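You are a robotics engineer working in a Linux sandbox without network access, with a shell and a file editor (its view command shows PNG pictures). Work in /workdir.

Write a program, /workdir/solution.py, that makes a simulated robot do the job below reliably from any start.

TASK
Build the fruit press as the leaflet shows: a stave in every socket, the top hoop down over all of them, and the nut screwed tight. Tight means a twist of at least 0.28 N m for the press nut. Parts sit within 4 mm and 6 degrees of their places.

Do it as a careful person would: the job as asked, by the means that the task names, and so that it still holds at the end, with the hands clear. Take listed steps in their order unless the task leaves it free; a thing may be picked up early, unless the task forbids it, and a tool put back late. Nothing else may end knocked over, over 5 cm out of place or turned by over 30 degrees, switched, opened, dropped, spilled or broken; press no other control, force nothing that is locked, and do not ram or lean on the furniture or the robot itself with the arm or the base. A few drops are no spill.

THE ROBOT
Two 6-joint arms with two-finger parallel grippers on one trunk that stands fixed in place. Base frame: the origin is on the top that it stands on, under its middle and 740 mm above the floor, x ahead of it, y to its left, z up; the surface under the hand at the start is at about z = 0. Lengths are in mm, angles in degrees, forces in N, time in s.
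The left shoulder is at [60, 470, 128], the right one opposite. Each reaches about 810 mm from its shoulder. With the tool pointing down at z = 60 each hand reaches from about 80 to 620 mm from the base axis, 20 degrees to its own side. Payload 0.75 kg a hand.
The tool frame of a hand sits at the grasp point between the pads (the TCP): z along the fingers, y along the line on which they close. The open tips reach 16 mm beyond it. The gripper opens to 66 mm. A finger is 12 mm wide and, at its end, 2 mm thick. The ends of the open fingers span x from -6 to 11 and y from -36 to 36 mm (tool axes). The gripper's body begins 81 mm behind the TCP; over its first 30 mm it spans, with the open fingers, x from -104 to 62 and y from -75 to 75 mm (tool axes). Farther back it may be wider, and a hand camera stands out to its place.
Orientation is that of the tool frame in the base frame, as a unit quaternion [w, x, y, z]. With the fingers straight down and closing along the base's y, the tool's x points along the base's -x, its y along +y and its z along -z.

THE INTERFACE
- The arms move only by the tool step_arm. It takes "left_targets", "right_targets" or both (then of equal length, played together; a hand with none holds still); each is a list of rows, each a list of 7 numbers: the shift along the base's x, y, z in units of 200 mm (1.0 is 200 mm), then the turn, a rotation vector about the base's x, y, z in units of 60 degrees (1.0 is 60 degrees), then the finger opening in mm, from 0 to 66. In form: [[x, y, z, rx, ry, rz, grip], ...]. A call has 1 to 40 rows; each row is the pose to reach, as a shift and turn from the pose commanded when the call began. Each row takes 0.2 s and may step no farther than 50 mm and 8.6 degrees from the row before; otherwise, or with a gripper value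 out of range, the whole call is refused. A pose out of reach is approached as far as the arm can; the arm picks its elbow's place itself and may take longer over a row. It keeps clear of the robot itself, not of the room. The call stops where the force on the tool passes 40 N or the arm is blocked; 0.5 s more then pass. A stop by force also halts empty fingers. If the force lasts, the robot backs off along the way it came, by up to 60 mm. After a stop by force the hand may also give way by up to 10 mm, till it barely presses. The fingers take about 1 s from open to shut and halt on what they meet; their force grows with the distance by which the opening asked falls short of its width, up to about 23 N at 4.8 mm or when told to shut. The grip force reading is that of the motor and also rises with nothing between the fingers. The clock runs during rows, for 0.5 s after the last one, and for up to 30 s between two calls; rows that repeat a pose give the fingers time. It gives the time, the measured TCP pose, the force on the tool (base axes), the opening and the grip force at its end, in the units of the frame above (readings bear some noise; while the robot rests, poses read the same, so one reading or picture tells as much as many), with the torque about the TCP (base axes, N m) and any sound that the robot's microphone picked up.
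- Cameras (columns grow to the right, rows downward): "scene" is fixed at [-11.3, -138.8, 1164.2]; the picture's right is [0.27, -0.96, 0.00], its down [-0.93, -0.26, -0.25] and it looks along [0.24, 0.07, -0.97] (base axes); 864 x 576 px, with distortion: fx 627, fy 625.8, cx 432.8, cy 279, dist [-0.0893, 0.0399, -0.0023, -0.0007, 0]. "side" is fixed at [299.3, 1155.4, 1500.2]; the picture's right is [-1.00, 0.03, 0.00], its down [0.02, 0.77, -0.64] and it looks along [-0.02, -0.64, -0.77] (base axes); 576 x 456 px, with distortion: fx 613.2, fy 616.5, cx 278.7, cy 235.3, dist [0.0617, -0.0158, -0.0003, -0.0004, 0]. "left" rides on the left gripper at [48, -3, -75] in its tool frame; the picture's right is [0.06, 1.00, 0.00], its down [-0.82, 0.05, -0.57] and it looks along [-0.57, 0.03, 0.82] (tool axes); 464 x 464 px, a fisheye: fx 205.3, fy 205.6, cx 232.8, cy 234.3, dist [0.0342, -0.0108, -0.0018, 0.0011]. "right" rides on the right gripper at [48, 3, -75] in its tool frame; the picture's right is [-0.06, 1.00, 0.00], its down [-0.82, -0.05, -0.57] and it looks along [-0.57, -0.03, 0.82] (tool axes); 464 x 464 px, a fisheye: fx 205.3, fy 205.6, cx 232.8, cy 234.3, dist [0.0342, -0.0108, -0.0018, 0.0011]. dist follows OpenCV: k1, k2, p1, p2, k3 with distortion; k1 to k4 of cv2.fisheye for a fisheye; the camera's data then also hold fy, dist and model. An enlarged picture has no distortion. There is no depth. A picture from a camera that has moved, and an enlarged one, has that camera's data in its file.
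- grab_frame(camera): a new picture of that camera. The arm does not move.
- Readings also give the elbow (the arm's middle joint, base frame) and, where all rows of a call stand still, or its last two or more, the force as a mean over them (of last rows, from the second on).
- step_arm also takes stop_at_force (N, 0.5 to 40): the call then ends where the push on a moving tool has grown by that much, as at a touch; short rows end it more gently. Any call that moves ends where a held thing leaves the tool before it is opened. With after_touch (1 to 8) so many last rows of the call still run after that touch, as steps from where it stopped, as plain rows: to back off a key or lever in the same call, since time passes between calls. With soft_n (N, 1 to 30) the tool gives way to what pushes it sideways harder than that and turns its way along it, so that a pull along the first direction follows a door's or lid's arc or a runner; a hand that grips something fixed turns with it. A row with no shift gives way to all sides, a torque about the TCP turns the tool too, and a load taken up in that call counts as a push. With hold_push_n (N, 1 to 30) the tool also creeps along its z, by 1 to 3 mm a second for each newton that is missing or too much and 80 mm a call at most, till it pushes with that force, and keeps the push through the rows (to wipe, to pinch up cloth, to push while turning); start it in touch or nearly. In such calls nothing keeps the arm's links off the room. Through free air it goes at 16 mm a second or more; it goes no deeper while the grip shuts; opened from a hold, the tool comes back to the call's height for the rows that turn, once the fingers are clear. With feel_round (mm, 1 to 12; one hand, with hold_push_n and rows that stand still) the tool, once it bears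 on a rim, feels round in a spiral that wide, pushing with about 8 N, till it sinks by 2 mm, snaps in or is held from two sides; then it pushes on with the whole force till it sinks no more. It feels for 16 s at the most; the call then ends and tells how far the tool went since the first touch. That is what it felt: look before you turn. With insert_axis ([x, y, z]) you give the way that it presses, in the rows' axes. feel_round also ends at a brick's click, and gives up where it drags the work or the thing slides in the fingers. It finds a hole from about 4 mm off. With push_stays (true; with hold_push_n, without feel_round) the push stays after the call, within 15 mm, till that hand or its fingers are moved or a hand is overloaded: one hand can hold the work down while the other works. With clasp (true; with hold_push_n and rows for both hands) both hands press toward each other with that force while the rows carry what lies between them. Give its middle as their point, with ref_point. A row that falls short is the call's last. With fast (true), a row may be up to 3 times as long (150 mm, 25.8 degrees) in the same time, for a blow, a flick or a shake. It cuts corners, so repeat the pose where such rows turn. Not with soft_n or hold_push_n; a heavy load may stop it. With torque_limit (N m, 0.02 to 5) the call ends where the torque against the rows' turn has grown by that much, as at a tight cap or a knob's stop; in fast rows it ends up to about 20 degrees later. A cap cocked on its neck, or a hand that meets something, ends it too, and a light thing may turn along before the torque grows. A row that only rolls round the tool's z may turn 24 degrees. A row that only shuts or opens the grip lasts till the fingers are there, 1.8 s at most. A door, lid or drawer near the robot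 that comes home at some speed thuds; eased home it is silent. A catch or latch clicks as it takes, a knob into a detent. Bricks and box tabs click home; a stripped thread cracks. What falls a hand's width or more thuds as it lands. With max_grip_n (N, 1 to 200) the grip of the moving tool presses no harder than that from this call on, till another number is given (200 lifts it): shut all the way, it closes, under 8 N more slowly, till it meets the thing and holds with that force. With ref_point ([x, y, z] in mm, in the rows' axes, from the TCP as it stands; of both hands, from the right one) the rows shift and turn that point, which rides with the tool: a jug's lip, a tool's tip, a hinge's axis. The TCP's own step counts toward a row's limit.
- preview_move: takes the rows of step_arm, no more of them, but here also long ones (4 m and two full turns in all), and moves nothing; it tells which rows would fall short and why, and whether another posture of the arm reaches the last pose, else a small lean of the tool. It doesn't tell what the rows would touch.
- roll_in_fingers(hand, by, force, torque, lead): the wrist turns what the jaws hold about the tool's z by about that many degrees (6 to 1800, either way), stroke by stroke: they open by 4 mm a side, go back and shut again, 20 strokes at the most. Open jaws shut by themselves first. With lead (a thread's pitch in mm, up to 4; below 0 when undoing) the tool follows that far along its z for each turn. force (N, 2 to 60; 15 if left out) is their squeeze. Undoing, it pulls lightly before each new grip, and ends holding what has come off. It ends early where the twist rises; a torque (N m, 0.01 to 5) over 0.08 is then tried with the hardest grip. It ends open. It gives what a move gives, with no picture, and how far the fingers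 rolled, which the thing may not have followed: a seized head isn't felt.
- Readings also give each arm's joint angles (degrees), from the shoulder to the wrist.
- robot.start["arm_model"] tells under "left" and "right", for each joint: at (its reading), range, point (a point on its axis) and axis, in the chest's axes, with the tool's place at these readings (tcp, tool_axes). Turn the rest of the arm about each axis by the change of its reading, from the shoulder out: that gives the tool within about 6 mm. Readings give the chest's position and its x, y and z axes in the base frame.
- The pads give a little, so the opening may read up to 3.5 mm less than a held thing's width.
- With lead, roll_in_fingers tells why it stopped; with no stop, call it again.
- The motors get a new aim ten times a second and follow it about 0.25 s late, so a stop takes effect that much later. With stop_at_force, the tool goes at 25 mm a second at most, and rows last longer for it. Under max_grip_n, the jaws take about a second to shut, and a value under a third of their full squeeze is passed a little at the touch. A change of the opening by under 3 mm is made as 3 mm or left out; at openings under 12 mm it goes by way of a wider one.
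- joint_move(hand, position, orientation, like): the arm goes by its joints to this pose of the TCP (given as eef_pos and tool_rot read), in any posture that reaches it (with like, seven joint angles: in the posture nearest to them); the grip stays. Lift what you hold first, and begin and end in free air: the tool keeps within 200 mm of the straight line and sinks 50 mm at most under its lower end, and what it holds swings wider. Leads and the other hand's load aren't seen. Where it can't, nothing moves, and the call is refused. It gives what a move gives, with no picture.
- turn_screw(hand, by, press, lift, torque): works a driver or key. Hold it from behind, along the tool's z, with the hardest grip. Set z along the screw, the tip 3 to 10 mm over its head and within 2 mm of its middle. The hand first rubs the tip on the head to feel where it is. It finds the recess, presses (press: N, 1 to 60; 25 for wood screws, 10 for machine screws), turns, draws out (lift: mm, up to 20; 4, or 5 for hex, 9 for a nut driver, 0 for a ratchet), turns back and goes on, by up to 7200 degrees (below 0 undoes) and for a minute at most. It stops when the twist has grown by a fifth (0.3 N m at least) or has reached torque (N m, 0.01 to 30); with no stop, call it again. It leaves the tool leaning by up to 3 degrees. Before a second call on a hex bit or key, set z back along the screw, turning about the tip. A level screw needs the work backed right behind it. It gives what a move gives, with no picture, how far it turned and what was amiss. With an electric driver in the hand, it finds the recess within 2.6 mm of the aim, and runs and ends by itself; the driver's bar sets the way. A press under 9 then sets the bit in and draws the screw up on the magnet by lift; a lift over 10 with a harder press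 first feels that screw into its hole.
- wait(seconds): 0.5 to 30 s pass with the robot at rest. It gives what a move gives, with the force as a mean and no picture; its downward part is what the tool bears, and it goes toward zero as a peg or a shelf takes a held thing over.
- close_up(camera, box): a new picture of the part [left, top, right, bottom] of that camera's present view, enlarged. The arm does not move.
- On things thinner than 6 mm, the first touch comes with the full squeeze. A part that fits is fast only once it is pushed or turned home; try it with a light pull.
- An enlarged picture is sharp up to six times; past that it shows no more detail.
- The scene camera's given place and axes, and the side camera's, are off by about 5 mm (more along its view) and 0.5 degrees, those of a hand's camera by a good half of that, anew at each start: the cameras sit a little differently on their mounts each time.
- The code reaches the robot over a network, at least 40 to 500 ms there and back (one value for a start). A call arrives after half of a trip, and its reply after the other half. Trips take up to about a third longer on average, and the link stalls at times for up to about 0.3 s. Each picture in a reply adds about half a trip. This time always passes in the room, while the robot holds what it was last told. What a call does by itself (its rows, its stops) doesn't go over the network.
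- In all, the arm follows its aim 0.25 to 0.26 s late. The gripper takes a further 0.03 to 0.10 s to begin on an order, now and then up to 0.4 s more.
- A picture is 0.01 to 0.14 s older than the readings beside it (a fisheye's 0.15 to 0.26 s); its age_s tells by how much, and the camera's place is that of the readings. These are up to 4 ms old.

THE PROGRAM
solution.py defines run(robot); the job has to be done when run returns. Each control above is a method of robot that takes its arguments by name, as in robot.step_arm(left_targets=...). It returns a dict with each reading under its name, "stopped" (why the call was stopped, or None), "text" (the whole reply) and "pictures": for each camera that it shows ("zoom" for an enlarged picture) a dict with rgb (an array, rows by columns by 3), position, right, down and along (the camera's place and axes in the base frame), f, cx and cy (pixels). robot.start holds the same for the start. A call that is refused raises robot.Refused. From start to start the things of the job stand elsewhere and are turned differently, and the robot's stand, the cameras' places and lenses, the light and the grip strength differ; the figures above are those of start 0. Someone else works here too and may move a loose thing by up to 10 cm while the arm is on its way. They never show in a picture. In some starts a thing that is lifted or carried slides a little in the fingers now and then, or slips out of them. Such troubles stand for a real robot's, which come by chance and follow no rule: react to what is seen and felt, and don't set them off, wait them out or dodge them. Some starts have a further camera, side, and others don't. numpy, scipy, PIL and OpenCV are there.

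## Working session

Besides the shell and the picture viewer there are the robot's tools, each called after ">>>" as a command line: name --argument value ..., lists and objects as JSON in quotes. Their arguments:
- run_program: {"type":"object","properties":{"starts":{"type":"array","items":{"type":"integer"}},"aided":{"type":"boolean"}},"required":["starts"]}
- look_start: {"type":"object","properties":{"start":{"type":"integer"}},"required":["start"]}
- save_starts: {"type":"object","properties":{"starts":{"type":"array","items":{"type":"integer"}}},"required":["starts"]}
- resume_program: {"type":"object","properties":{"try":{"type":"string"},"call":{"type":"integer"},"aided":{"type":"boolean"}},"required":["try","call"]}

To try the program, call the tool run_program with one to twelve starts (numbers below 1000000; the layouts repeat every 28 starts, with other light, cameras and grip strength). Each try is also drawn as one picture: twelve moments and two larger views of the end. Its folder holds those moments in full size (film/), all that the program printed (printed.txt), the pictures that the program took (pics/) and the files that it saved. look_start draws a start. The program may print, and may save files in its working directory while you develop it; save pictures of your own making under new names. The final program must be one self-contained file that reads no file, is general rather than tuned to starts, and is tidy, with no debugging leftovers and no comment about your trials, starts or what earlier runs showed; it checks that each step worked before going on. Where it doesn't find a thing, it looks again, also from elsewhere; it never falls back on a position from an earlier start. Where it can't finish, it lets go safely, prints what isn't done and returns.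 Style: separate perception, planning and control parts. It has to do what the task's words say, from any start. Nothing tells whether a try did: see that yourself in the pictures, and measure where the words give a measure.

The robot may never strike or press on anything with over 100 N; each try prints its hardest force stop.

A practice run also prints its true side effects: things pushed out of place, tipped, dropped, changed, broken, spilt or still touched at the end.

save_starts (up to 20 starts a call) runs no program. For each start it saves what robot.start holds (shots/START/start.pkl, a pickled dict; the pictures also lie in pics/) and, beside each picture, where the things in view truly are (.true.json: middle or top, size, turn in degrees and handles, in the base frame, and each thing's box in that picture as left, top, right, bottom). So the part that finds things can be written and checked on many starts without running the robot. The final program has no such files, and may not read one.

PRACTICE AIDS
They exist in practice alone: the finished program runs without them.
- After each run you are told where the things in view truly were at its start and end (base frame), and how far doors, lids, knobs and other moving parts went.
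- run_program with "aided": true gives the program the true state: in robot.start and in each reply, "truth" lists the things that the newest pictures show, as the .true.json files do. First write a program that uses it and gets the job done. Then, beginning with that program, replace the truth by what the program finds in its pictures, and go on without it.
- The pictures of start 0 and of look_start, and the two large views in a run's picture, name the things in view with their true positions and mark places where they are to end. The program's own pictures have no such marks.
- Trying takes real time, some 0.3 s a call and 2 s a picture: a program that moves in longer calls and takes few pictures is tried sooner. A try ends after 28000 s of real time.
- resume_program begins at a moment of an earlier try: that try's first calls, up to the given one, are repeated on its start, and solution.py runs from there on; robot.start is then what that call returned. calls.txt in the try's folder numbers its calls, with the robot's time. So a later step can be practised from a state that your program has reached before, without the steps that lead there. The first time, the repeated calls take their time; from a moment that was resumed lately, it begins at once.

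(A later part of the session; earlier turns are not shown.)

```bash
cd /workdir; sed -n 405,450p runs/029_start44/log.txt | tr -s ' '| cut -c1-200; ls runs/029_start44/state_3*
```

```text
 trim l [106.5 298.1 118. ] lean 0.7 w25.7 c335 t710 +1 [ 0.4 -0.3 0.1 0.6 0.1 0.7]
 grip l [105.8 298.9 117.6] lean 1.0 w8.9 c336 t711 +1 
 slide l [105.6 304.2 40.4] lean 1.0 w8.9 c337 t714 +1 [-0.1 0.1 -0.2 -1.2 -0.2 -0. ]
 #140 STAVE 0.92 n154 [ 0.8 0.1 -0. 0.8 0.3 1.5]
 see_load l [106.3 305.9 41.9] lean 1.8 w8.9 c338 t714 +1 [-1. 0.3 0. -0.8 0.3 -1.7]
 go l [-44.1 -33.1 87.8] lean 0.2 w8.9 c339 t724 +1 
 #141 STAVE 0.96 n161 [-0.8 -0.6 0.1 0.2 -0.1 -0.6]
 see_load l [-42.9 -34.6 87.2] lean 0.8 w8.9 c340 t724 +1 [ 0. 0.3 -0. -0.8 0.8 -1.1]
 #142 other 0.76 n498 [ 0.3 -0.2 0.1 -0.3 0.4 -0.4]
 slide l [-46.6 -32.7 86.4] lean 0.1 w8.9 c342 t728 +1 [ 0.1 -0.1 -0.1 -0.1 -1.3 -1.4]
 slide l [-46.7 -35.2 66.9] lean 0.8 w8.9 c343 t730 +1 [-0.2 0.2 0.2 1. 0.8 0.6]
 trim l [-45.9 -34.9 67.6] lean 1.1 w8.9 c347 t735 +4 [ 0.2 0.2 -0.1 -0.2 0.2 -0.1]
 peck=True l [-46.9 -32.8 50.3] lean 1.1 w8.9 c348 t737 +6 
 slide l [-46.9 -34.4 41. ] lean 0.1 w8.9 c349 t739 +1 [ 0. -0.1 0.1 0.2 0.5 -2.5]
 grip l [-46.5 -36.7 148.9] lean 0.4 w17.8 c350 t740 +1 
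 slide l [-47.2 -37.4 172.8] lean 0.3 w17.8 c351 t742 +1 [ 0. 0.1 -0.1 0.9 0.8 0.1]
 #143 STAVE 0.89 n165 [-0. 0.6 0.1 -0.8 -0.7 1.2]
 MISFIT stave 0.27 [ 0.8 -0.6 -179.9 1.1 0.1 1.2]
CHECKPOINT call 352
MOVE top hoop left grasp 4 cost 5.9 drop 0 from [ 59.6 -233.5 0. ] to [ 0. 0. 134.5] (0.6s)
 go l [-194.2 -348. 72.9] lean 40.2 w17.8 c353 t752 +1 
 grip l [-194.2 -348. 72.7] lean 40.1 w45.9 c354 t753 +1 
 #144 TOP_HOOP 1.00 n338 [ 0.4 0.9 0. -2.1 4.6 0.7]
 slide l [-198.7 -342.8 44.8] lean 39.4 w45.9 c356 t756 +1 [ 0.1 -0.2 0.3 1.5 0.4 -2.2]
 slide l [-197.3 -342.7 22.3] lean 39.3 w45.9 c357 t758 +1 [ 0. -0.1 0.1 0.1 0.3 0.3]
 #145 TOP_HOOP 1.00 n238 [-0. -0. -0. 0.6 0.3 -0.3]
 trim l [-197.1 -342.2 21. ] lean 39.2 w45.9 c359 t760 +1 [-0.1 -0.1 0.1 0.4 0.1 -0.7]
 grip l [-197.2 -342.5 21.5] lean 39.4 w20.8 c360 t761 +1 
 slide l [-252.2 -359.9 25.8] lean 1.2 w20.5 c361 t764 +1 [-0.9 0.5 0.5 -0.6 -1.1 5.9]
 #146 TOP_HOOP 0.99 n191 [-0.3 0.9 -0. -0.2 2.9 0.1]
 see_load l [-252.6 -357.1 26.9] lean 1.2 w20.5 c362 t764 +1 [ 0.2 -0.8 0. -0.6 -2.2 0.9]
 ! step_arm stopped in row 15 (left hand): the force on the tool passed its limit at 40 N (the readings are from after the stop); the commanded pose is now the measured one | left joints allow a turn 
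SETBACK the left arm was stopped: stopped in row 15 (left hand): the force on the tool passed its limit at 40 N (the readings are from after the stop); the commanded pose is now the measured one c363 
 ! step_arm stopped in row 8 (left hand): the force on the tool passed its limit at 40 N (the readings are from after the stop); the commanded pose is now the measured one | left joints allow a turn a
 slide l [-235.2 -348.1 201.2] lean 2.5 w20.5 c364 t774 +1 [-1.4 0.1 0.1 2.8 2.1 20.3]
 grip l [-235.4 -348.1 200.9] lean 2.5 w20.5 c365 t775 +1 
 go l [214. 344.7 13.5] lean 1.4 w20.5 c367 t786 +2 
 slide l [221.5 347.6 5.7] lean 0.5 w20.5 c368 t788 +1 [ 0.4 0.3 -0.2 -1.5 -0.8 -8.9]
 grip l [270.3 379. 28.8] lean 40.7 w28.4 c369 t789 +1 
 slide l [272.5 380.7 62.1] lean 41.1 w28.4 c370 t791 +1 [ 0.1 0.5 -0.3 -2.5 -1.7 -9.4]
 #147 TOP_HOOP 1.00 n322 [0.8 0.4 0. 2.3 1. 0.4]
 go l [-173.4 344. 283. ] lean 5.0 w28.4 c372 t798 +1 
 #148 TOP_HOOP 0.99 n386 [-1. -0.1 0. -0.3 -9. -1.3]
 #149 PLATE 0.95 n405 [-0.3 0.1 0. 0. -0. -0.3]
 #150 BLOCK 0.95 n239 [-0.8 0.2 0. -0. -0. -3.3]
 #151 BLOCK 0.93 n232 [-0.8 -0.3 -0. -0. -0. -5.1]
runs/029_start44/state_327.pkl
runs/029_start44/state_352.pkl
runs/029_start44/state_379.pkl
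```

```bash
cd /workdir; sed -n 735,880p runs/029_start52/log.txt | tr -s ' '| cut -c1-180
```

```text
 #227 WASHER 0.55 n71 [ 0.6 -1.8 0. -0. 0.2 1.4]
 #228 WASHER 0.63 n82 [ 1.8 -2.1 0. 0.1 0.1 1.3]
 see_load l [-127.5 303.6 37.7] lean 3.4 w36.4 c641 t1142 +2 [-2.3 1.9 0.3 0. 0.3 -0.7]
 go l [ 27.9 -21.4 220.3] lean 0.4 w36.4 c642 t1149 +1 
 #229 WASHER 0.63 n81 [ 0.2 -0.4 0. 0.2 0.1 -0.8]
 #230 WASHER 0.65 n84 [-0. -0.4 0. 0.1 0.1 -0.8]
 see_load l [ 28.1 -21.3 219.6] lean 0.6 w36.4 c644 t1149 +2 [-2.3 2.2 0.3 -0.1 0.3 0.2]
 #231 other 0.65 n128 [ 0. -0.1 0.3 -0.5 1.2 -0.5]
 #232 other 0.79 n145 [-0.1 -0.9 1.7 1. 1.1 -2.5]
 slide l [ 0.9 -0.9 208.6] lean 0.2 w36.4 c646 t1154 +1 [-0.1 -0.2 0.5 -1. 0.9 -0.6]
 slide l [ -1. -0.8 199.2] lean 1.1 w36.4 c647 t1156 +1 [ 0.2 0.1 0. 0.4 1.5 -0.6]
 trim l [ -2. 1.3 196.5] lean 0.6 w36.4 c652 t1161 +5 [-0.4 0. 0. 1.4 -0.6 2. ]
 peck=False l [ -0.5 -0.3 189.2] lean 0.3 w36.2 c653 t1163 +7 
 slide l [ -0.5 -1. 191.6] lean 1.4 w36.2 c654 t1164 +1 [-0.8 -0.9 -0.2 -0. 0.8 7.6]
 #233 WASHER 0.71 n92 [ 0.7 -0.1 -0. 0.1 0.3 0.5]
 #234 WASHER 0.78 n101 [ 1. -0.1 -0. 0.1 0.2 0.6]
 see_load l [ -0.5 -0.7 192.2] lean 2.2 w36.2 c656 t1164 +2 [-3.3 2.1 0.3 0. 0.4 -0. ]
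 slide l [ 1. 3.2 199.9] lean 0.8 w36.2 c657 t1167 +1 [-0.2 0.1 -0.4 -0.3 -2.4 -1.4]
 trim l [ -0.4 0.6 197.7] lean 1.3 w36.2 c662 t1172 +5 [ 0.6 -0.2 -0.1 1.1 0.1 0.8]
 peck=True l [ 0.3 -0.9 186.9] lean 0.4 w36.0 c663 t1174 +7 
 slide l [ 0.8 -0.4 186.3] lean 3.0 w36.0 c664 t1176 +1 [ 2.3 1.9 -0.1 -0.6 0.2 -16.2]
SETBACK the washer sticks on its way down c664 fill/fill/persist/advance/leave
 grip l [ 0.9 -0.3 186.3] lean 2.9 w36.0 c665 t1177 +1 
 go l [124.1 347.9 23.5] lean 0.2 w36.0 c666 t1186 +1 
 slide l [127.7 350.4 6.4] lean 0.5 w36.0 c667 t1188 +1 [-0.3 0.4 -0.1 -0.3 -2.1 -9.4]
 grip l [134.4 352.2 23.3] lean 17.0 w46.1 c668 t1189 +1 
 slide l [137. 355.9 51. ] lean 16.3 w46.1 c669 t1191 +1 [-0.1 0.7 -0.1 -2.8 -2.4 -3.6]
 #235 WASHER 0.97 n147 [ 0.9 0.3 -0. 0.1 2.5 6.4]
 go l [-166.3 338.6 285.8] lean 3.7 w46.1 c671 t1197 +1 
 #236 NUT 0.70 n203 [-0.1 -0.2 -1.1 0.9 0.4 -2.8]
 #237 WASHER 0.98 n166 [-0. -0.5 -0. -8.5 -3.4 -7. ]
CHECKPOINT call 674
MOVE washer left grasp 2 cost 1.9 drop 6 from [440.1 482.5 6.4] to [ 0. 0. 158.] (0.4s)
 go l [133.1 356.5 72.8] lean 0.9 w46.1 c675 t1204 +1 
 grip l [133.1 358.6 72.7] lean 1.0 w62.1 c676 t1205 +1 
 #238 WASHER 0.98 n159 [ 0. 0.1 0. -0.7 -0.3 0.5]
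 slide l [130.6 351.1 47.6] lean 0.8 w62.1 c678 t1207 +1 [ 0.1 0.1 -0. -0.3 -1.2 -1.2]
 slide l [130.3 351.9 25.9] lean 0.9 w62.1 c679 t1209 +1 [ 0. 0.2 -0.1 -0.1 -1.7 0.5]
 #239 WASHER 0.99 n160 [-0. -0. -0. 0.2 0.2 -0.4]
 trim l [130.3 351.7 24.1] lean 0.9 w62.1 c681 t1211 +1 [ 0. 0.1 -0.1 0. -1.3 -0.2]
 grip l [130.5 351.9 24.2] lean 1.0 w36.0 c682 t1212 +1 
 slide l [126.7 352.3 39.3] lean 1.1 w36.0 c683 t1215 +1 [ 0. -0.1 0.2 0.3 -0. -0.8]
 #240 WASHER 0.99 n133 [-0.1 -0. 0. 0.1 -0. 0.8]
 see_load l [126.8 352.2 40.1] lean 1.0 w36.0 c684 t1215 +1 [ 0.1 -0.2 0.2 0. 0.3 -0.3]
 go l [ 3.6 -35.8 219.1] lean 0.5 w36.0 c685 t1222 +1 
 #241 WASHER 0.97 n130 [-0. -0.1 0. 0.6 -0.1 -0. ]
 see_load l [ 4.2 -35.9 219.1] lean 0.4 w36.0 c686 t1222 +1 [ 0.1 -0.3 0.2 0.1 0.3 -0.3]
 #242 other 0.68 n206 [ 0.2 0.7 -0.1 -0.9 0.3 2.7]
 #243 other 0.68 n205 [ 0.2 1. -0.2 -1.1 0.3 1.5]
 slide l [ 0.7 1.3 208.1] lean 0.2 w36.0 c688 t1226 +1 [-0.1 0.1 -0.1 -0.6 -1.3 -0.1]
 slide l [ -0.5 1.7 199. ] lean 1.0 w36.0 c689 t1228 +1 [-0. 0.2 0.1 -0.1 -0.8 -0.5]
 trim l [ -0.8 0.6 199. ] lean 1.5 w36.0 c694 t1233 +5 [ 0.3 0.6 -0.1 0.2 0.2 -0.6]
 peck=True l [ 0.5 -0.6 185.8] lean 0.4 w36.0 c695 t1235 +7 
 slide l [ -1. 1.2 163.8] lean 0.2 w36.0 c696 t1237 +1 [-0.2 0.1 0. 1.1 -1.2 0.2]
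 grip l [ 2. -1. 180.5] lean 0.5 w46.1 c697 t1238 +1 
 slide l [ 0.3 -1.7 202.4] lean 0.8 w46.1 c698 t1240 +1 [0.3 0.3 0.2 1.5 0.6 2.2]
 #244 WASHER 0.99 n74 [ 0.1 0.1 -0. 0.2 0.8 1.3]
 MISFIT washer 0.30 [ 0. 0.1 -45. 0.2 0.8 1.3]
CHECKPOINT call 699
MOVE press nut left grasp 8 cost 1.8 drop 0 from [209. 710.9 0. ] to [ 0. 0. 179.] (0.3s)
 go l [-103. 581.1 75.2] lean 0.4 w46.1 c701 t1253 +2 
 grip l [-103.1 581.3 75.1] lean 0.4 w60.2 c702 t1254 +1 
 #245 NUT 0.10 n29 [ 0.1 0.1 0.2 11.8 -16.3 -0. ]
 #246 NUT 0.51 n140 [ 1.2 0. 1.9 -9.5 -40.6 7.9]
SETBACK the press nut has moved c704 persist/advance/take/approach/close_in
 go l [-166.7 340.9 281.3] lean 4.2 w60.2 c705 t1261 +1 
 #247 NUT 0.60 n171 [-0.5 -0.1 0. 1.4 2. 6.5]
CHECKPOINT call 707
MOVE press nut left grasp 3 cost 2.1 drop 0 from [199.5 670.3 7.9] to [ 0. 0. 179.] (0.3s)
 go l [-114.5 538.7 85. ] lean 1.6 w60.2 c708 t1268 +1 
 grip l [-114.5 538.7 85. ] lean 1.5 w60.2 c709 t1269 +1 
 #248 NUT 0.49 n143 [ 0.2 -0.1 0.5 0. -0.7 0.4]
 #249 NUT 0.56 n162 [ 0.1 0.3 -5.6 -0. -0.5 -0.8]
 slide l [-113.2 539.7 53.8] lean 1.5 w60.2 c712 t1272 +1 [-0.2 0.1 -0.3 -1.6 0.7 -0.6]
 ! step_arm stopped in row 5 (left hand): the force on the tool passed its limit at 48 N (the readings are from after the stop); the commanded pose is now the measured one | left j
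SETBACK the left arm was stopped: stopped in row 5 (left hand): the force on the tool passed its limit at 48 N (the readings are from after the stop); the commanded pose is now the
 go l [-169.3 339.5 282.3] lean 4.7 w60.2 c715 t1281 +2 
 #250 NUT 0.61 n177 [-0.1 0.4 -2.2 -3.2 1.4 7.4]
CHECKPOINT call 717
MOVE press nut left grasp 4 cost 2.3 drop 0 from [199.5 669.8 7.1] to [ 0. 0. 179.] (0.3s)
 go l [-116.3 542.8 80.7] lean 10.9 w60.2 c718 t1289 +1 
 grip l [-116.7 543.6 81.2] lean 10.6 w60.2 c719 t1290 +1 
 #251 NUT 0.50 n142 [-0. -0.2 1.5 1. -0.2 1.2]
 #252 NUT 0.54 n155 [ 0.1 0.1 1.1 0.8 0.2 -0.1]
 slide l [-113.2 540.3 54.7] lean 11.4 w60.2 c722 t1293 +1 [-0.1 0.2 -0.2 0.1 -1.4 -1.3]
 slide l [-113.8 542.7 40.2] lean 12.2 w60.5 c723 t1295 +1 [-0.8 -0.2 0.1 0.9 -3.9 -6.7]
 #253 NUT 0.31 n82 [ 0.1 -0.4 -0. -1.1 0.6 1.7]
 #254 NUT 0.55 n147 [-1.3 -8.5 -5.6 1.9 -0.5 3. ]
SETBACK the fingers did not get to the press nut c725 persist/advance/take/approach/close_in
 go l [-167.1 339.1 283.3] lean 4.3 w60.2 c726 t1303 +1 
 #255 candidates press nut [(178, 652, 111), (199, -661, 18), (171, -672, 122), (197, 638, 38), (157, -645, 167)] 1.6s
 #256 NUT 0.67 n194 [ 0.1 0.3 0.7 1.3 -0.5 -1.2]
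 FOUND press nut [179.5 651.2 0. ] yaw 112 lean 0
CHECKPOINT call 729
MOVE press nut left grasp 11 cost 2.5 drop 0 from [179.5 651.2 0. ] to [ 0. 0. 179.] (0.3s)
 go l [-133.6 520. 71.5] lean 0.1 w60.2 c730 t1314 +1 
 grip l [-132.8 519.4 71.5] lean 0.1 w60.2 c731 t1315 +1 
 #257 NUT 0.58 n124 [ 0.8 -0.1 1. 21.9 17.8 8.7]
 #258 NUT 0.64 n136 [ 1.3 0. -13. 22. 18.1 8.6]
SETBACK the press nut has moved c733 persist/advance/take/approach/close_in
 go l [-168.1 340.4 282.7] lean 4.7 w60.2 c734 t1323 +1 
 #259 NUT 0.65 n187 [-0.5 0.2 -1.9 2.3 3.3 8.7]
CHECKPOINT call 736
MOVE press nut left grasp 2 cost 3.6 drop 0 from [201.4 669.3 8.6] to [ 0. 0. 179.] (0.4s)
 go l [-110.8 540.5 81.9] lean 8.9 w60.2 c737 t1330 +1 
 grip l [-110.2 539.9 81.7] lean 8.9 w60.2 c738 t1331 +1 
 #260 NUT 0.52 n148 [ 0.1 -0.1 1.4 0. 0.9 -0.7]
 #261 NUT 0.20 n40 [ 0.2 0.3 3.3 35.5 46.9 -0.1]
 slide l [-112.5 542.3 53.7] lean 8.4 w60.2 c741 t1333 +1 [-0.2 -0.2 0.1 0.3 0.8 -0.4]
 ! step_arm stopped in row 5 (left hand): the force on the tool passed its limit at 48 N (the readings are from after the stop); the commanded pose is now the measured one | left j
SETBACK the left arm was stopped: stopped in row 5 (left hand): the force on the tool passed its limit at 48 N (the readings are from after the stop); the commanded pose is now the
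 go l [-169. 339.8 282.6] lean 4.6 w60.2 c744 t1342 +2 
 #262 NUT 0.62 n181 [ 0. 0.6 -1. 1.3 0.9 4.3]
CHECKPOINT call 746
MOVE press nut left grasp 8 cost 3.7 drop 0 from [201.5 670.2 7.9] to [ 0. 0. 179.] (0.4s)
 go l [-112.4 543.3 79.1] lean 1.1 w60.2 c747 t1348 +1 
 grip l [-113.4 543.7 79.1] lean 1.0 w60.2 c748 t1349 +1 
 #263 NUT 0.51 n144 [-0.1 -0.1 -1.8 -0.2 -0.3 0.3]
 #264 NUT 0.53 n151 [-0.5 -0.5 2. 0.3 -0.5 -0.5]
 slide l [-111.8 543.4 54.6] lean 1.0 w60.2 c751 t1352 +1 [ 0.1 0.1 -0.7 1.7 -2.5 -1.1]
 slide l [-111.3 541.5 34. ] lean 0.9 w60.2 c752 t1354 +1 [ 0.2 -0. -0.6 1.2 -0.5 -0.5]
 #265 NUT 0.49 n134 [ 0.2 0.3 -0.7 -0.1 0.8 1. ]
 #266 NUT 0.51 n140 [ 0.2 0.4 -4.7 -0.1 0.8 1. ]
 trim l [-110.7 541.6 32.4] lean 1.1 w60.2 c755 t1356 +1 [ 0.1 0.2 -0.1 0.9 -0.1 0.1]
 grip l [-111. 541.4 32.2] lean 1.1 w31.1 c756 t1357 +1 
 slide l [-111.9 538. 39.7] lean 1.0 w31.1 c757 t1359 +1 [ 0.1 0. 0.3 -0.3 0.9 0.6]
 #267 NUT 0.48 n107 [ 0.1 -0. -0.7 -0.5 -0.4 0.4]
 #268 NUT 0.50 n110 [ 0. -0.2 3.6 -0.3 -0.3 0.5]
 see_load l [-112.2 537.7 40.2] lean 1.1 w31.1 c759 t1359 +2 [-0.1 0.1 -3.5 0.1 0.3 -0.5]
 go l [ 44.2 24.5 216.7] lean 0.3 w31.1 c760 t1368 +1 
 #269 NUT 0.69 n148 [-0.1 -0.2 0.9 0.8 -0.2 0.1]
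 #270 NUT 0.67 n150 [-0.1 -0.3 -4.4 0.7 -0.3 0.2]
 see_load l [ 45. 24.2 216.8] lean 0.4 w31.1 c762 t1368 +2 [-0. 0.1 -4.4 0.2 0.2 -0.5]
 #271 other 0.82 n198 [ 0.1 0.1 -0. -0.7 -0.5 -1.2]
 slide l [ 1.2 0.5 207.9] lean 0.2 w31.1 c764 t1372 +1 [-0.2 0.1 -0.2 -1.2 -0.4 0.1]
 slide l [ 0.5 1.3 197.7] lean 0.7 w31.1 c765 t1373 +1 [-0.2 -0. -0. -1. -0.3 0.7]
 trim l [ -0.5 0.5 197.6] lean 0.9 w31.1 c767 t1376 +2 [ 0.1 -0.2 0.3 -0. 0.3 0.9]
 peck=True l [ 0.1 0.5 181.6] lean 1.8 w31.1 c768 t1377 +4 
 slide l [ -0.1 0.8 179.4] lean 0.4 w31.1 c769 t1378 +1 [-0.4 -0.2 -0.1 0. -0.7 -1.9]
 grip l [ 0.8 -3.1 204.7] lean 0.4 w40.1 c770 t1380 +1 
 slide l [ 1. -3.5 229.4] lean 0.5 w40.1 c771 t1382 +1 [-0. -0.1 0.2 -0.2 0.4 -0.7]
 #272 NUT 0.62 n158 [-0.1 0.2 -0.5 0.5 0.7 0.7]
 #273 NUT 0.64 n161 [-0.1 0.3 2. 0.5 0.7 0.7]
 MISFIT press nut 0.23 [ -0.1 0.3 -28. 0.5 0.7 0.7]
CHECKPOINT call 773
 go l [ -0.5 0.4 229.8] lean 0.3 w40.1 c774 t1387 +1 
```

```bash
cd /workdir/dev; python3 dv.py 29:52 245 246 247 248 249 253 254 256 257 261 265 267
```

```text
(no output)
```

View /workdir/dev/v/a.png

```text
The path /workdir/dev/v/a.png does not exist. Please provide a valid path.
```

```bash
cd /workdir/dev; cat dv.py; ls /workdir/v | head
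```

```text
import sys; sys.path.insert(0,'/workdir/dev')
from fitgeo import *; import pickle,glob
def img(e): return e['image'] if 'image' in e else cv2.imdecode(e['png'],1)
def mkview(e):
    c=e['camera']; v=View(dict(right=c[:3,0],down=c[:3,1],along=c[:3,2],position=c[:3,3],rgb=img(e),f=e['focal'][0],fy=e['focal'][1],cx=e['centre'][0],cy=e['centre'][1],model=e['lens'],dist=e['distortion'])); return v
def getlog(n,start=None): return pickle.load(open(glob.glob('/workdir/runs/%03d_start%s/log.pkl'%(n,'*' if start is None else start))[0],'rb'))
def show(L,idx,cols=4,h=400,scale=1,dots=True):
    ims=[]
    for i in idx:
        e=L[i]; im=cv2.resize(img(e),None,fx=scale,fy=scale,interpolation=cv2.INTER_CUBIC)
        if dots:
            for p in e.get('px',[]): cv2.circle(im,tuple(int(round(c*16)) for c in (p+.5)*scale-.5),10,(0,255,0),-1,cv2.LINE_AA,4)
        ims.append(im)
    sheet(ims,['%d %s %.2f'%(i,L[i]['name'],L[i].get('support',0)) for i in idx],cols=cols,h=h)
if __name__=='__main__':
    a=sys.argv[1].split(':'); L=getlog(int(a[0]),a[1] if len(a)>1 else None); idx=[int(x) for x in sys.argv[2:]]; show(L,idx,cols=min(4,len(idx)),h=400 if len(idx)>3 else 560,scale=1 if len(idx)>3 else 2)
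a.png
b.png
c.png
```

View /workdir/v/a.png

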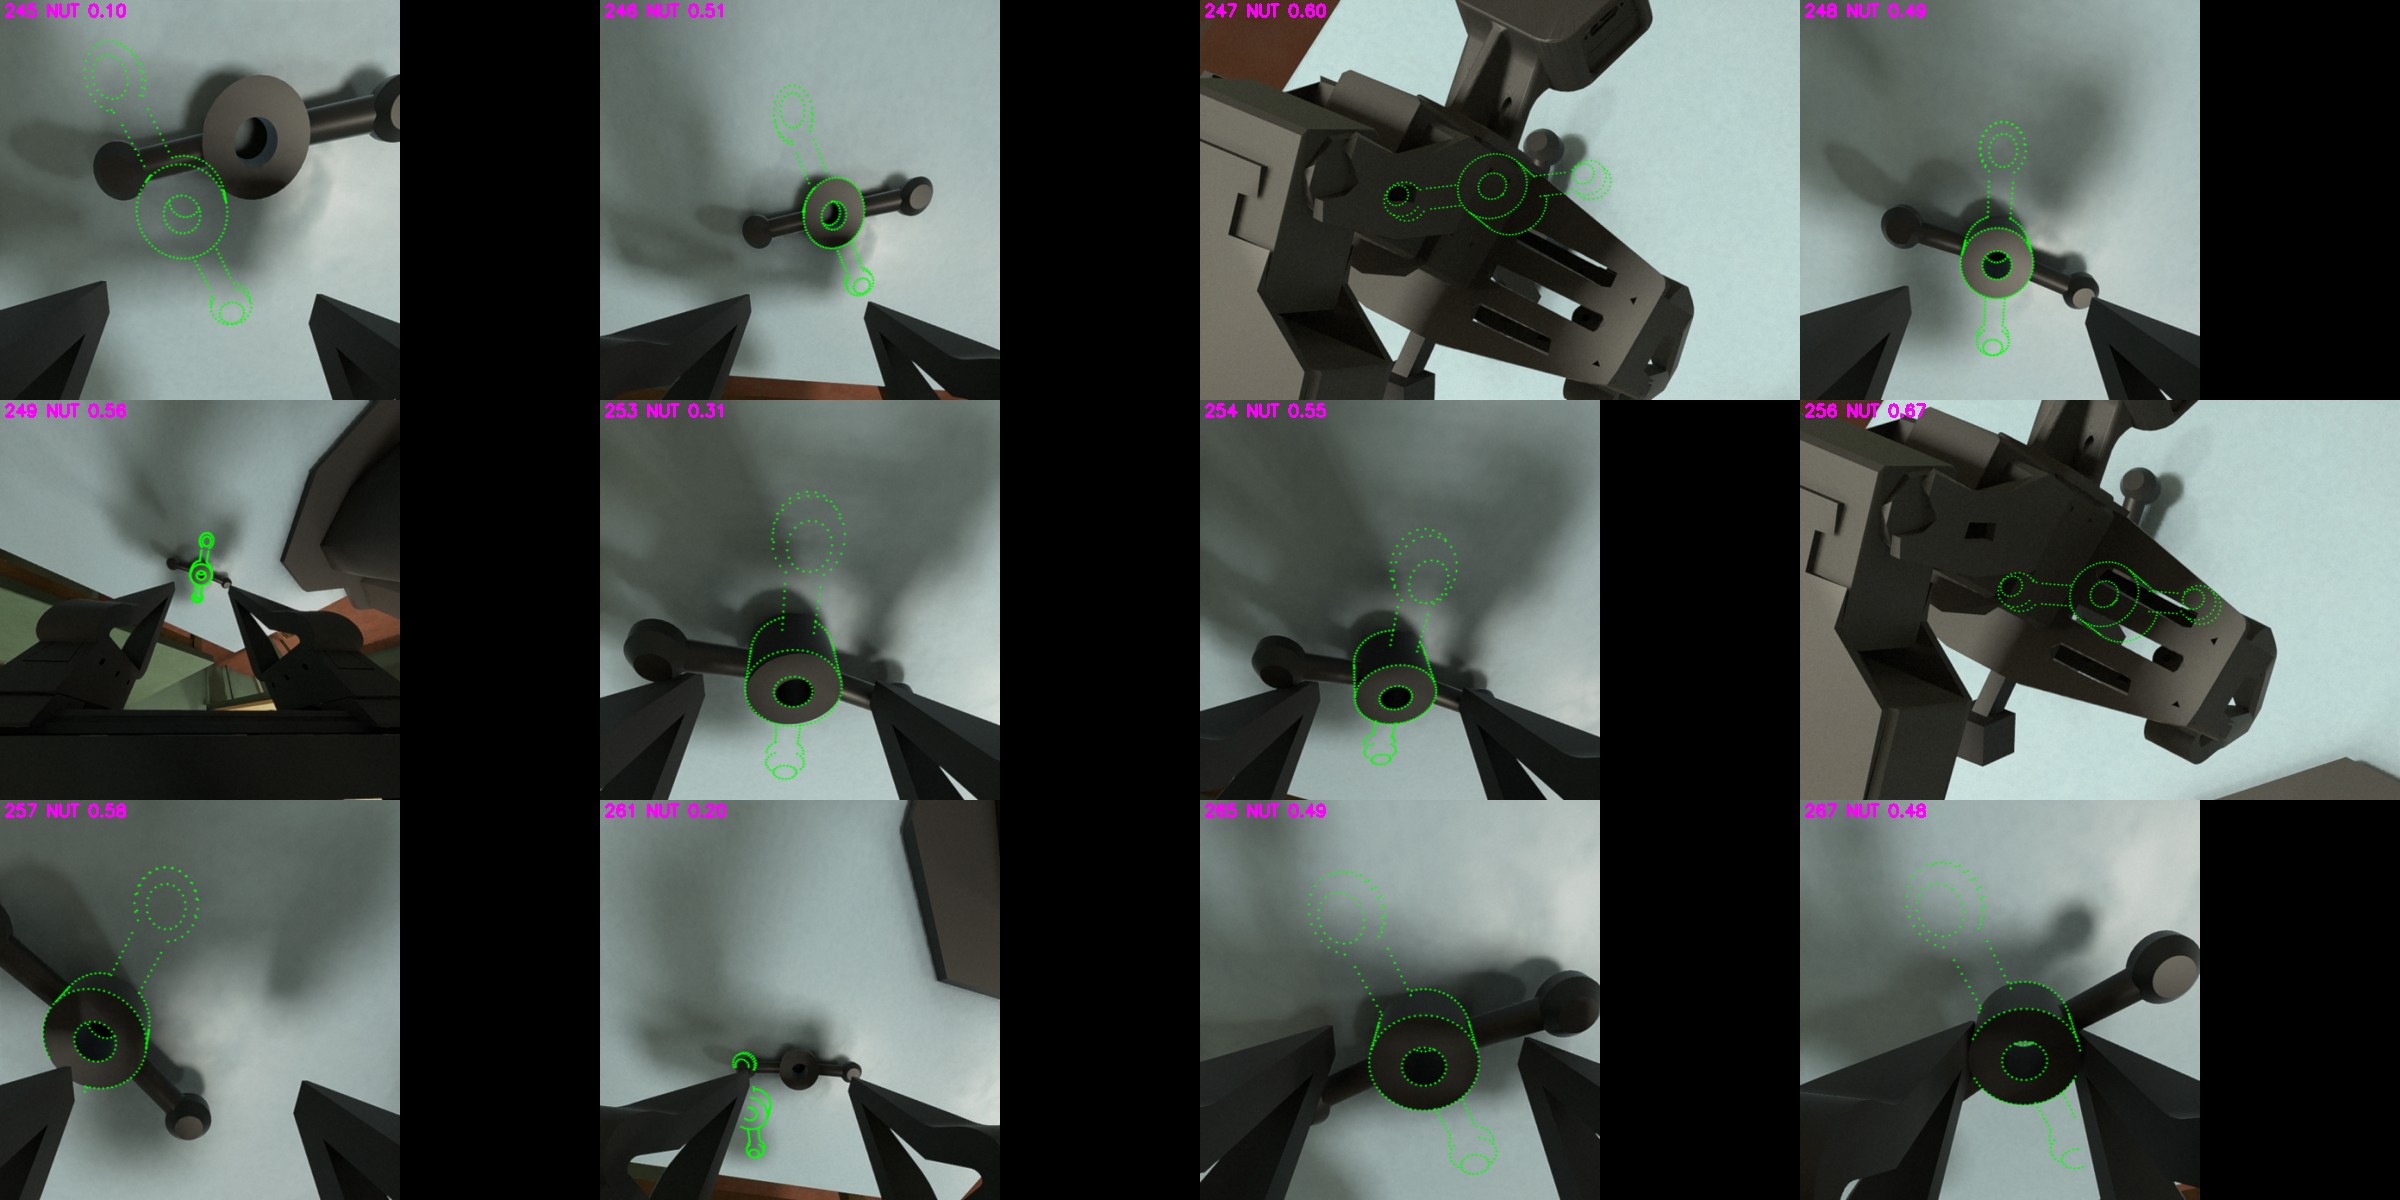

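```bash
cd /workdir; cat src/40_camera.py src/42_search.py
```

```text
# =============================================================================
# Perception: pictures and the fit of a shape to their edges
# =============================================================================

def camera_view(robot, camera):
    """A new picture of a camera."""
    return View(robot.grab_frame(camera=camera)["pictures"][camera],
                lambda box: robot.close_up(camera=camera, box=box)["pictures"]["zoom"])


class View:
    """A picture with its lens and the pose of its camera (x right, y down, z ahead).

    zoom, if given, takes a box of the picture and gives an enlarged picture of it.
    """

    def __init__(self, picture, zoom=None):
        u, _, vt = np.linalg.svd(np.stack([picture["right"], picture["down"], picture["along"]], 1))
        self.camera = self.given = pose(picture["position"], u @ vt)
        self.image = np.asarray(picture["rgb"], np.float32)
        self.size = np.array(self.image.shape[1::-1])
        self.focal = np.array([picture["f"], picture.get("fy", picture["f"])])
        self.centre = np.array([picture["cx"], picture["cy"]])
        self.lens, self.distortion = picture.get("model"), picture.get("dist")
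        self.zoom, self.screens, self.fields = zoom, [], {}

    @property
    def eye(self):
        return self.camera[:3, 3]

    def table(self):
        return table_colour(self)

    def pixels(self, points):
        local = (np.asarray(points, float) - self.eye) @ self.camera[:3, :3]
        if self.lens == "fisheye":
            off = norm(local[..., :2]) + 1e-9
            angle = np.arctan2(off, local[..., 2]).clip(0, 1.7)
            bent = angle * np.polyval(np.r_[self.distortion[::-1], 1.0], angle ** 2)
            flat = local[..., :2] * (bent / off)[..., None]
        else:
            flat = local[..., :2] / np.maximum(local[..., 2:], 1e-3)
            if self.lens == "radial":
                k1, k2, p1, p2, k3 = self.distortion
                x, y = flat[..., 0], flat[..., 1]
                r2 = np.minimum(x * x + y * y, 2.0)
                gain = 1 + r2 * (k1 + r2 * (k2 + r2 * k3))
                flat = np.stack([x * gain + 2 * p1 * x * y + p2 * (r2 + 2 * x * x),
                                 y * gain + 2 * p2 * x * y + p1 * (r2 + 2 * y * y)], -1)
        return flat * self.focal + self.centre

    def rays(self, pixels):
        """Directions of pixels in the camera's frame, for a lens without distortion."""
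        flat = (np.asarray(pixels, float) - self.centre) / self.focal
        return unit(np.concatenate([flat, np.ones_like(flat[..., :1])], -1))

    def shows(self, pixels, margin=3):
        inside = (pixels > margin).all(-1) & (pixels < self.size - 1 - margin).all(-1)
        if self.lens == "fisheye":
            inside &= norm(pixels - self.centre) < self.size[0] / 2 - 4 - margin
        return inside

    def sample(self, pixels, image=None):
        flat = np.asarray(pixels, np.float32).clip(-1e4, 1e4)
        count = flat.size // 2
        grid = np.resize(flat, (count // 512 + 1, 512, 2))
        values = cv2.remap(self.image if image is None else image, grid, None, cv2.INTER_LINEAR, borderMode=cv2.BORDER_REPLICATE)
        return values.reshape(-1, *values.shape[2:])[:count].reshape(flat.shape[:-1] + values.shape[2:])

    def hidden(self, points, others=(), grow=1.5):
        """Which points lie behind the gripper or behind other (shape, pose) pairs."""
        hidden = np.zeros(len(points), bool)
        for shape, T in [*self.screens, *others]:
            back = inverse(T)
            hidden |= shape.hides(carry(back, points), carry(back, self.eye), grow)
        return hidden

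    def box_round(self, points):
        """The box of the picture's own shape that holds the points."""
        pixels = self.pixels(points)
        low, high = np.maximum(pixels.min(0) - 8, 0), np.minimum(pixels.max(0) + 8, self.size)
        half = self.size / 2 * np.clip(((high - low) / self.size).max(), 1 / 6, 0.8)
        middle = np.clip((low + high) / 2, half, self.size - half)
        return [int(v) for v in np.r_[middle - half, middle + half]]

    def closer(self, points):
        """A new view, enlarged on the points."""
        close = View(self.zoom(self.box_round(points)))
        close.camera, close.screens, close.table = self.camera @ inverse(self.given) @ close.given, self.screens, self.table
        return close

    def scale_at(self, point):
        """Pixels to the mm."""
        across = unit(np.cross(point - self.eye, self.camera[:3, 1]))
        return float(norm(self.pixels(point + across) - self.pixels(point)))


def visible_edges(view, shape, T, others=()):
    """The shape's edge samples that show in the view, with their pixels and normals there."""
    eye = carry(inverse(T), view.eye)
    edges = shape.edges_from(eye)
    edges = edges[~shape.hides(edges[:, 0], eye, -0.25)]
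    points = carry(T, edges[:, 0])
    pixels = view.pixels(points)
    along = view.pixels(carry(T, edges[:, 0] + 0.1 * edges[:, 1])) - pixels
    normals = unit(along[:, ::-1] * [1, -1])
    darker = view.pixels(carry(T, edges[:, 0] + 0.1 * edges[:, 2])) - pixels
    normals[(darker * normals).sum(1) < 0] *= -1
    keep = view.shows(pixels) & ~view.hidden(points, others)
    return edges[keep], pixels[keep], normals[keep]


def contrast(change, brightness):
    """How strongly a change of colour shows; hue counts more than shade."""
    shade = change.mean(-1, keepdims=True)
    return np.sqrt(shade[..., 0] ** 2 + 1.5 * ((change - shade) ** 2).sum(-1)) / (brightness + 25)


def edge_peaks(view, pixels, normals, signed, reach):
    """Places and strengths of the edges that are met along the normals."""
    offsets = np.arange(-reach - 1, reach + 1.01, 0.5)
    line = pixels[:, None] + normals[:, None] * offsets[None, :, None]
    aside = (normals[:, ::-1] * [1, -1])[:, None]
    profile = sum(view.sample(line + k * aside) for k in (-1, 0, 1)) / 3
    change = 2 * np.gradient(profile, axis=1)
    brightness = profile.mean((1, 2))[:, None]
    strength = np.where(signed[:, None], -change[..., 0] / (brightness + 25), contrast(change, brightness))
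    before, here, after = strength[:, :-2], strength[:, 1:-1], strength[:, 2:]
    peak = (here >= before) & (here > after) & (here > 0.02)
    places = offsets[1:-1] + 0.25 * (before - after) / np.minimum(before - 2 * here + after, -1e-9)
    return np.where(peak, places, 0), np.where(peak, np.minimum(here, 0.4), 0)


class Fit:
    """A shape's pose, the share of its edges that agree, and the information on a step about the pivot."""

    def __init__(self, T, support=0.0, count=0, information=np.zeros((6, 6))):
        self.pose, self.support, self.count, self.information = T, support, count, information


def fit_shape(view, shape, start, spread, reach, others=(), pivot=None, expected=None):
    """Moves the shape until its edges lie on those of the picture.

    spread gives the likely step (three turns, three shifts) from the expected
    pose, reach how many pixels off the start may be.
    """
    expected = start if expected is None else expected
    pivot = expected[:3, 3] if pivot is None else pivot
    prior = np.diag(1 / np.square(spread))
    step = step_between(expected, start, pivot)
    reaches = [reach]
    while reaches[-1] > 2.5:
        reaches.append(max(2.0, 0.5 * reaches[-1]))
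    for reach in reaches + [2.0]:
        edges, pixels, normals = visible_edges(view, shape, nudged(expected, step, pivot), others)
        if len(edges) < 12:
            return Fit(start)
        places, strengths = edge_peaks(view, pixels, normals, edges[:, 2].any(1), np.ceil(reach))

        def offsets(trial):
            return ((view.pixels(carry(nudged(expected, trial, pivot), edges[:, 0])) - pixels) * normals).sum(1)

        slopes = np.stack([offsets(step + d * 0.01) * 100 for d in np.eye(6)], 1)
        change, rows = np.zeros(6), np.arange(len(edges))
        for width in reach * np.array([0.8, 0.6, 0.45, 0.35]):
            misses = places - (slopes @ change)[:, None]
            best = (np.sqrt(strengths) * np.exp(-0.5 * (misses / (1.4 * width)) ** 2)).argmax(1)
            miss, strength = misses[rows, best], strengths[rows, best]
            weights = np.minimum(strength / 0.08, 1) / (1 + (miss / width) ** 2) ** 2 / max(1.0, width / 2) ** 2
            information = slopes.T @ (slopes * weights[:, None])
            change += np.linalg.solve(information + prior, slopes.T @ (weights * miss) - prior @ (step + change))
        step = step + change
    agree = (np.abs(miss) < 1.0) & (strength > 0.025)
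    return Fit(nudged(expected, step, pivot), agree.mean(), int(agree.sum()), information)
# =============================================================================
# Perception: finding things
# =============================================================================

BINS = 8
SEEN, SURE = 0.5, 0.75


def edge_fields(image):
    """For each of a few directions of an edge's normal, how near each pixel is to such an edge."""
    image = cv2.GaussianBlur(image, (0, 0), 0.6)
    dx, dy = cv2.Sobel(image, -1, 1, 0) / 8, cv2.Sobel(image, -1, 0, 1) / 8
    brightness = cv2.blur(image.mean(2), (7, 7))
    ways = [(float(np.cos(a)), float(np.sin(a))) for a in np.arange(BINS) * np.pi / BINS]
    strengths = [contrast(dx * x + dy * y, brightness) for x, y in ways]
    strongest = np.max(strengths, axis=0)
    fields = []
    for (x, y), strength in zip(np.round(ways).astype(int), strengths):
        across = np.zeros((3, 3), np.uint8)
        across[1, 1] = across[1 + y, 1 + x] = across[1 - y, 1 - x] = 1
        crest = (strength >= cv2.dilate(strength, across)) & (strength > 0.94 * strongest)
        marks = (np.clip((strength - 0.012) / 0.06, 0, 1) * crest).astype(np.float32)
        fields.append(cv2.GaussianBlur(cv2.dilate(marks, np.ones((3, 3))), (0, 0), 0.9))
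    return np.array(fields)


def direction_bins(normals):
    return np.round(np.arctan2(normals[..., 1], normals[..., 0]) / np.pi * BINS).astype(int) % BINS


def agreement(view, shrink, points, normals):
    """Mean nearness to an edge of the shrunk picture, for each row of points."""
    level = max(0, round(2 * np.log2(shrink)))
    size = np.round(view.size / 2 ** (level / 2)).astype(int)
    if level not in view.fields:
        view.fields[level] = edge_fields(cv2.resize(view.image, size, interpolation=cv2.INTER_AREA))
    pixels = view.pixels(points)
    x, y = np.moveaxis(((pixels + 0.5) * size / view.size).astype(int).clip(0, size - 1), -1, 0)
    return np.where(view.shows(pixels, 0), view.fields[level][direction_bins(normals), y, x], 0.25).mean(-1)


def home_in(view, shape, start, spread, others=(), pivot=None):
    """The pose within about twice the spread (three turns, three shifts) whose edges agree best."""
    rng = np.random.default_rng(0)
    pivot = start[:3, 3] if pivot is None else pivot
    edges, _, normals = visible_edges(view, shape, start, others)
    if len(edges) < 12:
        return start, 0.0
    points, normals = carry(start, thinned(edges[:, 0], 160)) - pivot, thinned(normals, 160)
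    middle = points.mean(0) + pivot
    lever = np.radians(norm(points).mean())
    spread, scale = np.asarray(spread, float), view.scale_at(middle)
    steps = np.r_[np.zeros((1, 6)), rng.normal(size=(2500, 6)) * spread]
    blur = max(spread[3:].max() / 3, 1.5 / scale)
    while True:
        for _ in range(2):
            turns = Rotation.from_rotvec(steps[:, :3], degrees=True).as_matrix()
            moved = points @ turns.transpose(0, 2, 1) + (pivot + steps[:, 3:])[:, None]
            scores = agreement(view, blur * scale / 1.5, moved, normals)
            order = np.argsort(0.004 * ((steps / spread) ** 2).sum(1) - scores)[:40]
            best, score = steps[order[0]], scores[order[0]]
            jitter = rng.normal(size=(40, 16, 6)) * np.minimum(spread / 2, 0.5 * blur / np.r_[[lever] * 3, 1, 1, 1])
            jitter[:, :, 3:] += rng.normal(size=(40, 16, 1)) * np.minimum(spread[3:] / 2, 1.5 * blur) * unit(middle - view.eye)
            jitter[:, 0] = 0
            steps = (steps[order][:, None] + jitter).reshape(-1, 6)
        if blur * scale < 3.2:
            return nudged(start, best, pivot), score
        blur /= 2


def measure(view, shape, start, spread, others=(), pivot=None):
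    """Finds the shape near the start pose and fits it closely."""
    near, _ = home_in(view, shape, start, spread, others, pivot)
    return fit_shape(view, shape, near, spread, 4, others, pivot, expected=start)


def table_grid(x_range, y_range, step):
    x, y = np.meshgrid(np.arange(*x_range, step), np.arange(*y_range, step))
    return np.stack([x, y, 0.0 * x], -1)


def table_colour(view):
    """The usual colour of the table top in this picture."""
    pixels = view.pixels(table_grid((0, 600), (-600, 600), 12))
    colours = view.sample(pixels[view.shows(pixels)])
    warmth = np.log((colours[:, 0] + 6) / (colours[:, 2] + 6))
    colours = colours[warmth <= np.median(warmth)]
    return np.median(colours[colours.sum(1) >= np.percentile(colours.sum(1), 30)], axis=0)


def likeness(colours, table, ranges):
    """From 0 to 1: how well colours fall into ranges of warmth, greenness and lightness."""
    red, green, blue = np.moveaxis(np.log((colours + 6) / (table + 6)), -1, 0)
    features = red - blue, green - (red + blue) / 2, (red + green + blue) / 3
    outside = sum((np.maximum(np.maximum(low - value, value - high), 0) / slack) ** 2
                  for value, (low, high), slack in zip(features, ranges, (0.12, 0.04, 0.2)))
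    return np.exp(-0.5 * outside)


def colour_match(view, kind, T):
    points = carry(T, kind.faces if is_upright(T) else kind.shape.core)
    pixels = view.pixels(points)
    seen = view.shows(pixels) & ~view.hidden(points)
    return float(np.where(seen, likeness(view.sample(pixels), view.table, kind.colour), 0.3).mean())


def conviction(view, kind, fit):
    """From 0 to 1: how well both edges and colour speak for a fit."""
    return fit.support * np.sqrt(colour_match(view, kind, fit.pose))


def sweep(view, kind, area):
    """Likely poses of a thing that stands on the table within the area's x and y ranges, the likeliest first.

    The picture is laid flat at the heights of the thing's upper edges and faces,
    where trying every place is a matter of shifting it.
    """
    edges = kind.shape.edges[np.abs(kind.shape.edges[:, 1, 2]) < 0.1]
    for eye in circle(400, 1000, 4):
        edges = edges[~kind.shape.hides(edges[:, 0], eye, -0.25)]
    edges = thinned(edges, 80)
    size = norm(edges[:, 0, :2]).max()
    step = float(np.clip(size / 25, 2.0, 8))
    rim = int(size / step) + 2
    grid = table_grid(*[(low - rim * step, high + rim * step) for low, high in area], step)
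    rows, columns = np.array(grid.shape[:2]) - 2 * rim
    smooth = cv2.GaussianBlur(view.image, (0, 0), 0.35 * step * view.scale_at(grid.mean((0, 1))))

    @functools.cache
    def laid(level):
        pixels = view.pixels(grid + UP * 10 * level)
        return view.sample(pixels, smooth), view.shows(pixels)

    @functools.cache
    def fields(level):
        return np.where(laid(level)[1], edge_fields(laid(level)[0]), np.float32(0.25))

    @functools.cache
    def colour(level):
        return np.where(laid(level)[1], likeness(laid(level)[0], view.table, kind.colour), 0.3).astype(np.float32)

    def gathered(points, layer):
        total = np.zeros((rows, columns), np.float32)
        for i, (x, y, level) in enumerate(np.round(points / (step, step, 10)).astype(int)):
            total += layer(i, level)[rim + y:rim + y + rows, rim + x:rim + x + columns]
        return total / len(points)

    best, yaws = np.zeros((2, rows, columns), np.float32)
    for yaw in np.arange(*kind.yaws, np.degrees(2.5 * step / size)):
        R = about_z(yaw)
        bins = direction_bins(np.cross(edges[:, 1] @ R.T, UP))
        scores = (gathered(edges[:, 0] @ R.T, lambda i, level: fields(level)[bins[i]])
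                  * np.sqrt(gathered(kind.faces @ R.T, lambda i, level: colour(level))))
        yaws[scores > best] = yaw
        best = np.maximum(best, scores)
    while best.max() > 0.12:
        row, column = np.unravel_index(best.argmax(), best.shape)
        yield upright(*grid[rim + row, rim + column], yaws[row, column])
        cv2.circle(best, (int(column), int(row)), rim // 2, 0, -1)


def candidates(view, kind, area, possible=lambda T: True):
    """Possible poses at which the picture may show such a thing on the table, the surest first."""
    poses = itertools.islice(filter(possible, itertools.islice(sweep(view, kind, area), 40)), 5)
    side = max(3.0, kind.shape.bounds[1] / 25)
    fits = [measure(view, kind.shape, T, (0.4, 0.4, 3, side, side, 3)) for T in poses]
    scores = [conviction(view, kind, fit) for fit in fits]
    return [fits[i].pose for i in np.argsort(scores)[::-1] if scores[i] > 0.15]


def misplacement(view, shoulders):
    """What has to be done to the given pose of a fixed camera for the arms' feet to show where they stand."""
    fit = measure(view, foot_plates(shoulders), np.eye(4), (0.1, 0.1, 0.5, 10, 10, 8))
    return inverse(fit.pose) if fit.support > 0.4 else np.eye(4)


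def fit_press(view, start, spread, yaws, others=()):
    """Fits the press by its round rims first, and then by its sockets and feet at the best of these yaws."""
    def worth(T):
        edges, _, normals = visible_edges(view, PRESS.shape, T, others)
        return agreement(view, 1.5, carry(T, edges[:, 0]), normals) + 0.05 * colour_match(view, FEET, T) if len(edges) else 0

    pivot = carry(start, (0, 0, 60))
    T = measure(view, RIMS, start, (*spread[:2], 0.01, *spread[3:]), others, pivot).pose
    T = max((T @ upright(0, 0, 0, yaw) for yaw in yaws), key=worth)
    return measure(view, PRESS.shape, T, (0.7, 0.7, 1, 1.5, 1.5, 3), others, pivot)


def seek_press(view, T, others):
    """Fits the press when the camera may be some centimetres and degrees off."""
    places = itertools.islice(sweep(view, PRESS, [(value - 70, value + 70) for value in T[:2, 3]]), 1)
    starts = [T] + [upright(*U[:2, 3], 0, yaw_of(T)) for U in places]
    return max((fit_press(view, start, (3, 3, 0, 8, 8, 10), np.arange(-14, 15, 1.5), others) for start in starts),
               key=lambda fit: fit.support)


def confirm(view, kind, start, others=()):
    """The pose near the start at which an enlarged picture shows the thing, or None."""
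    close = view.closer(carry(start, kind.shape.frame(10)))
    if kind is PRESS:
        fit = fit_press(close, start, kind.spread(start, 0.6, 2, 2, 6), np.arange(-90, 90, 1.5))
    else:
        fit = measure(close, kind.shape, start, kind.spread(start, 0.6, 2, 2.3, 6), others)
    return fit.pose if fit.count > 40 and fit.support > 0.55 and conviction(close, kind, fit) > 0.35 else None
```

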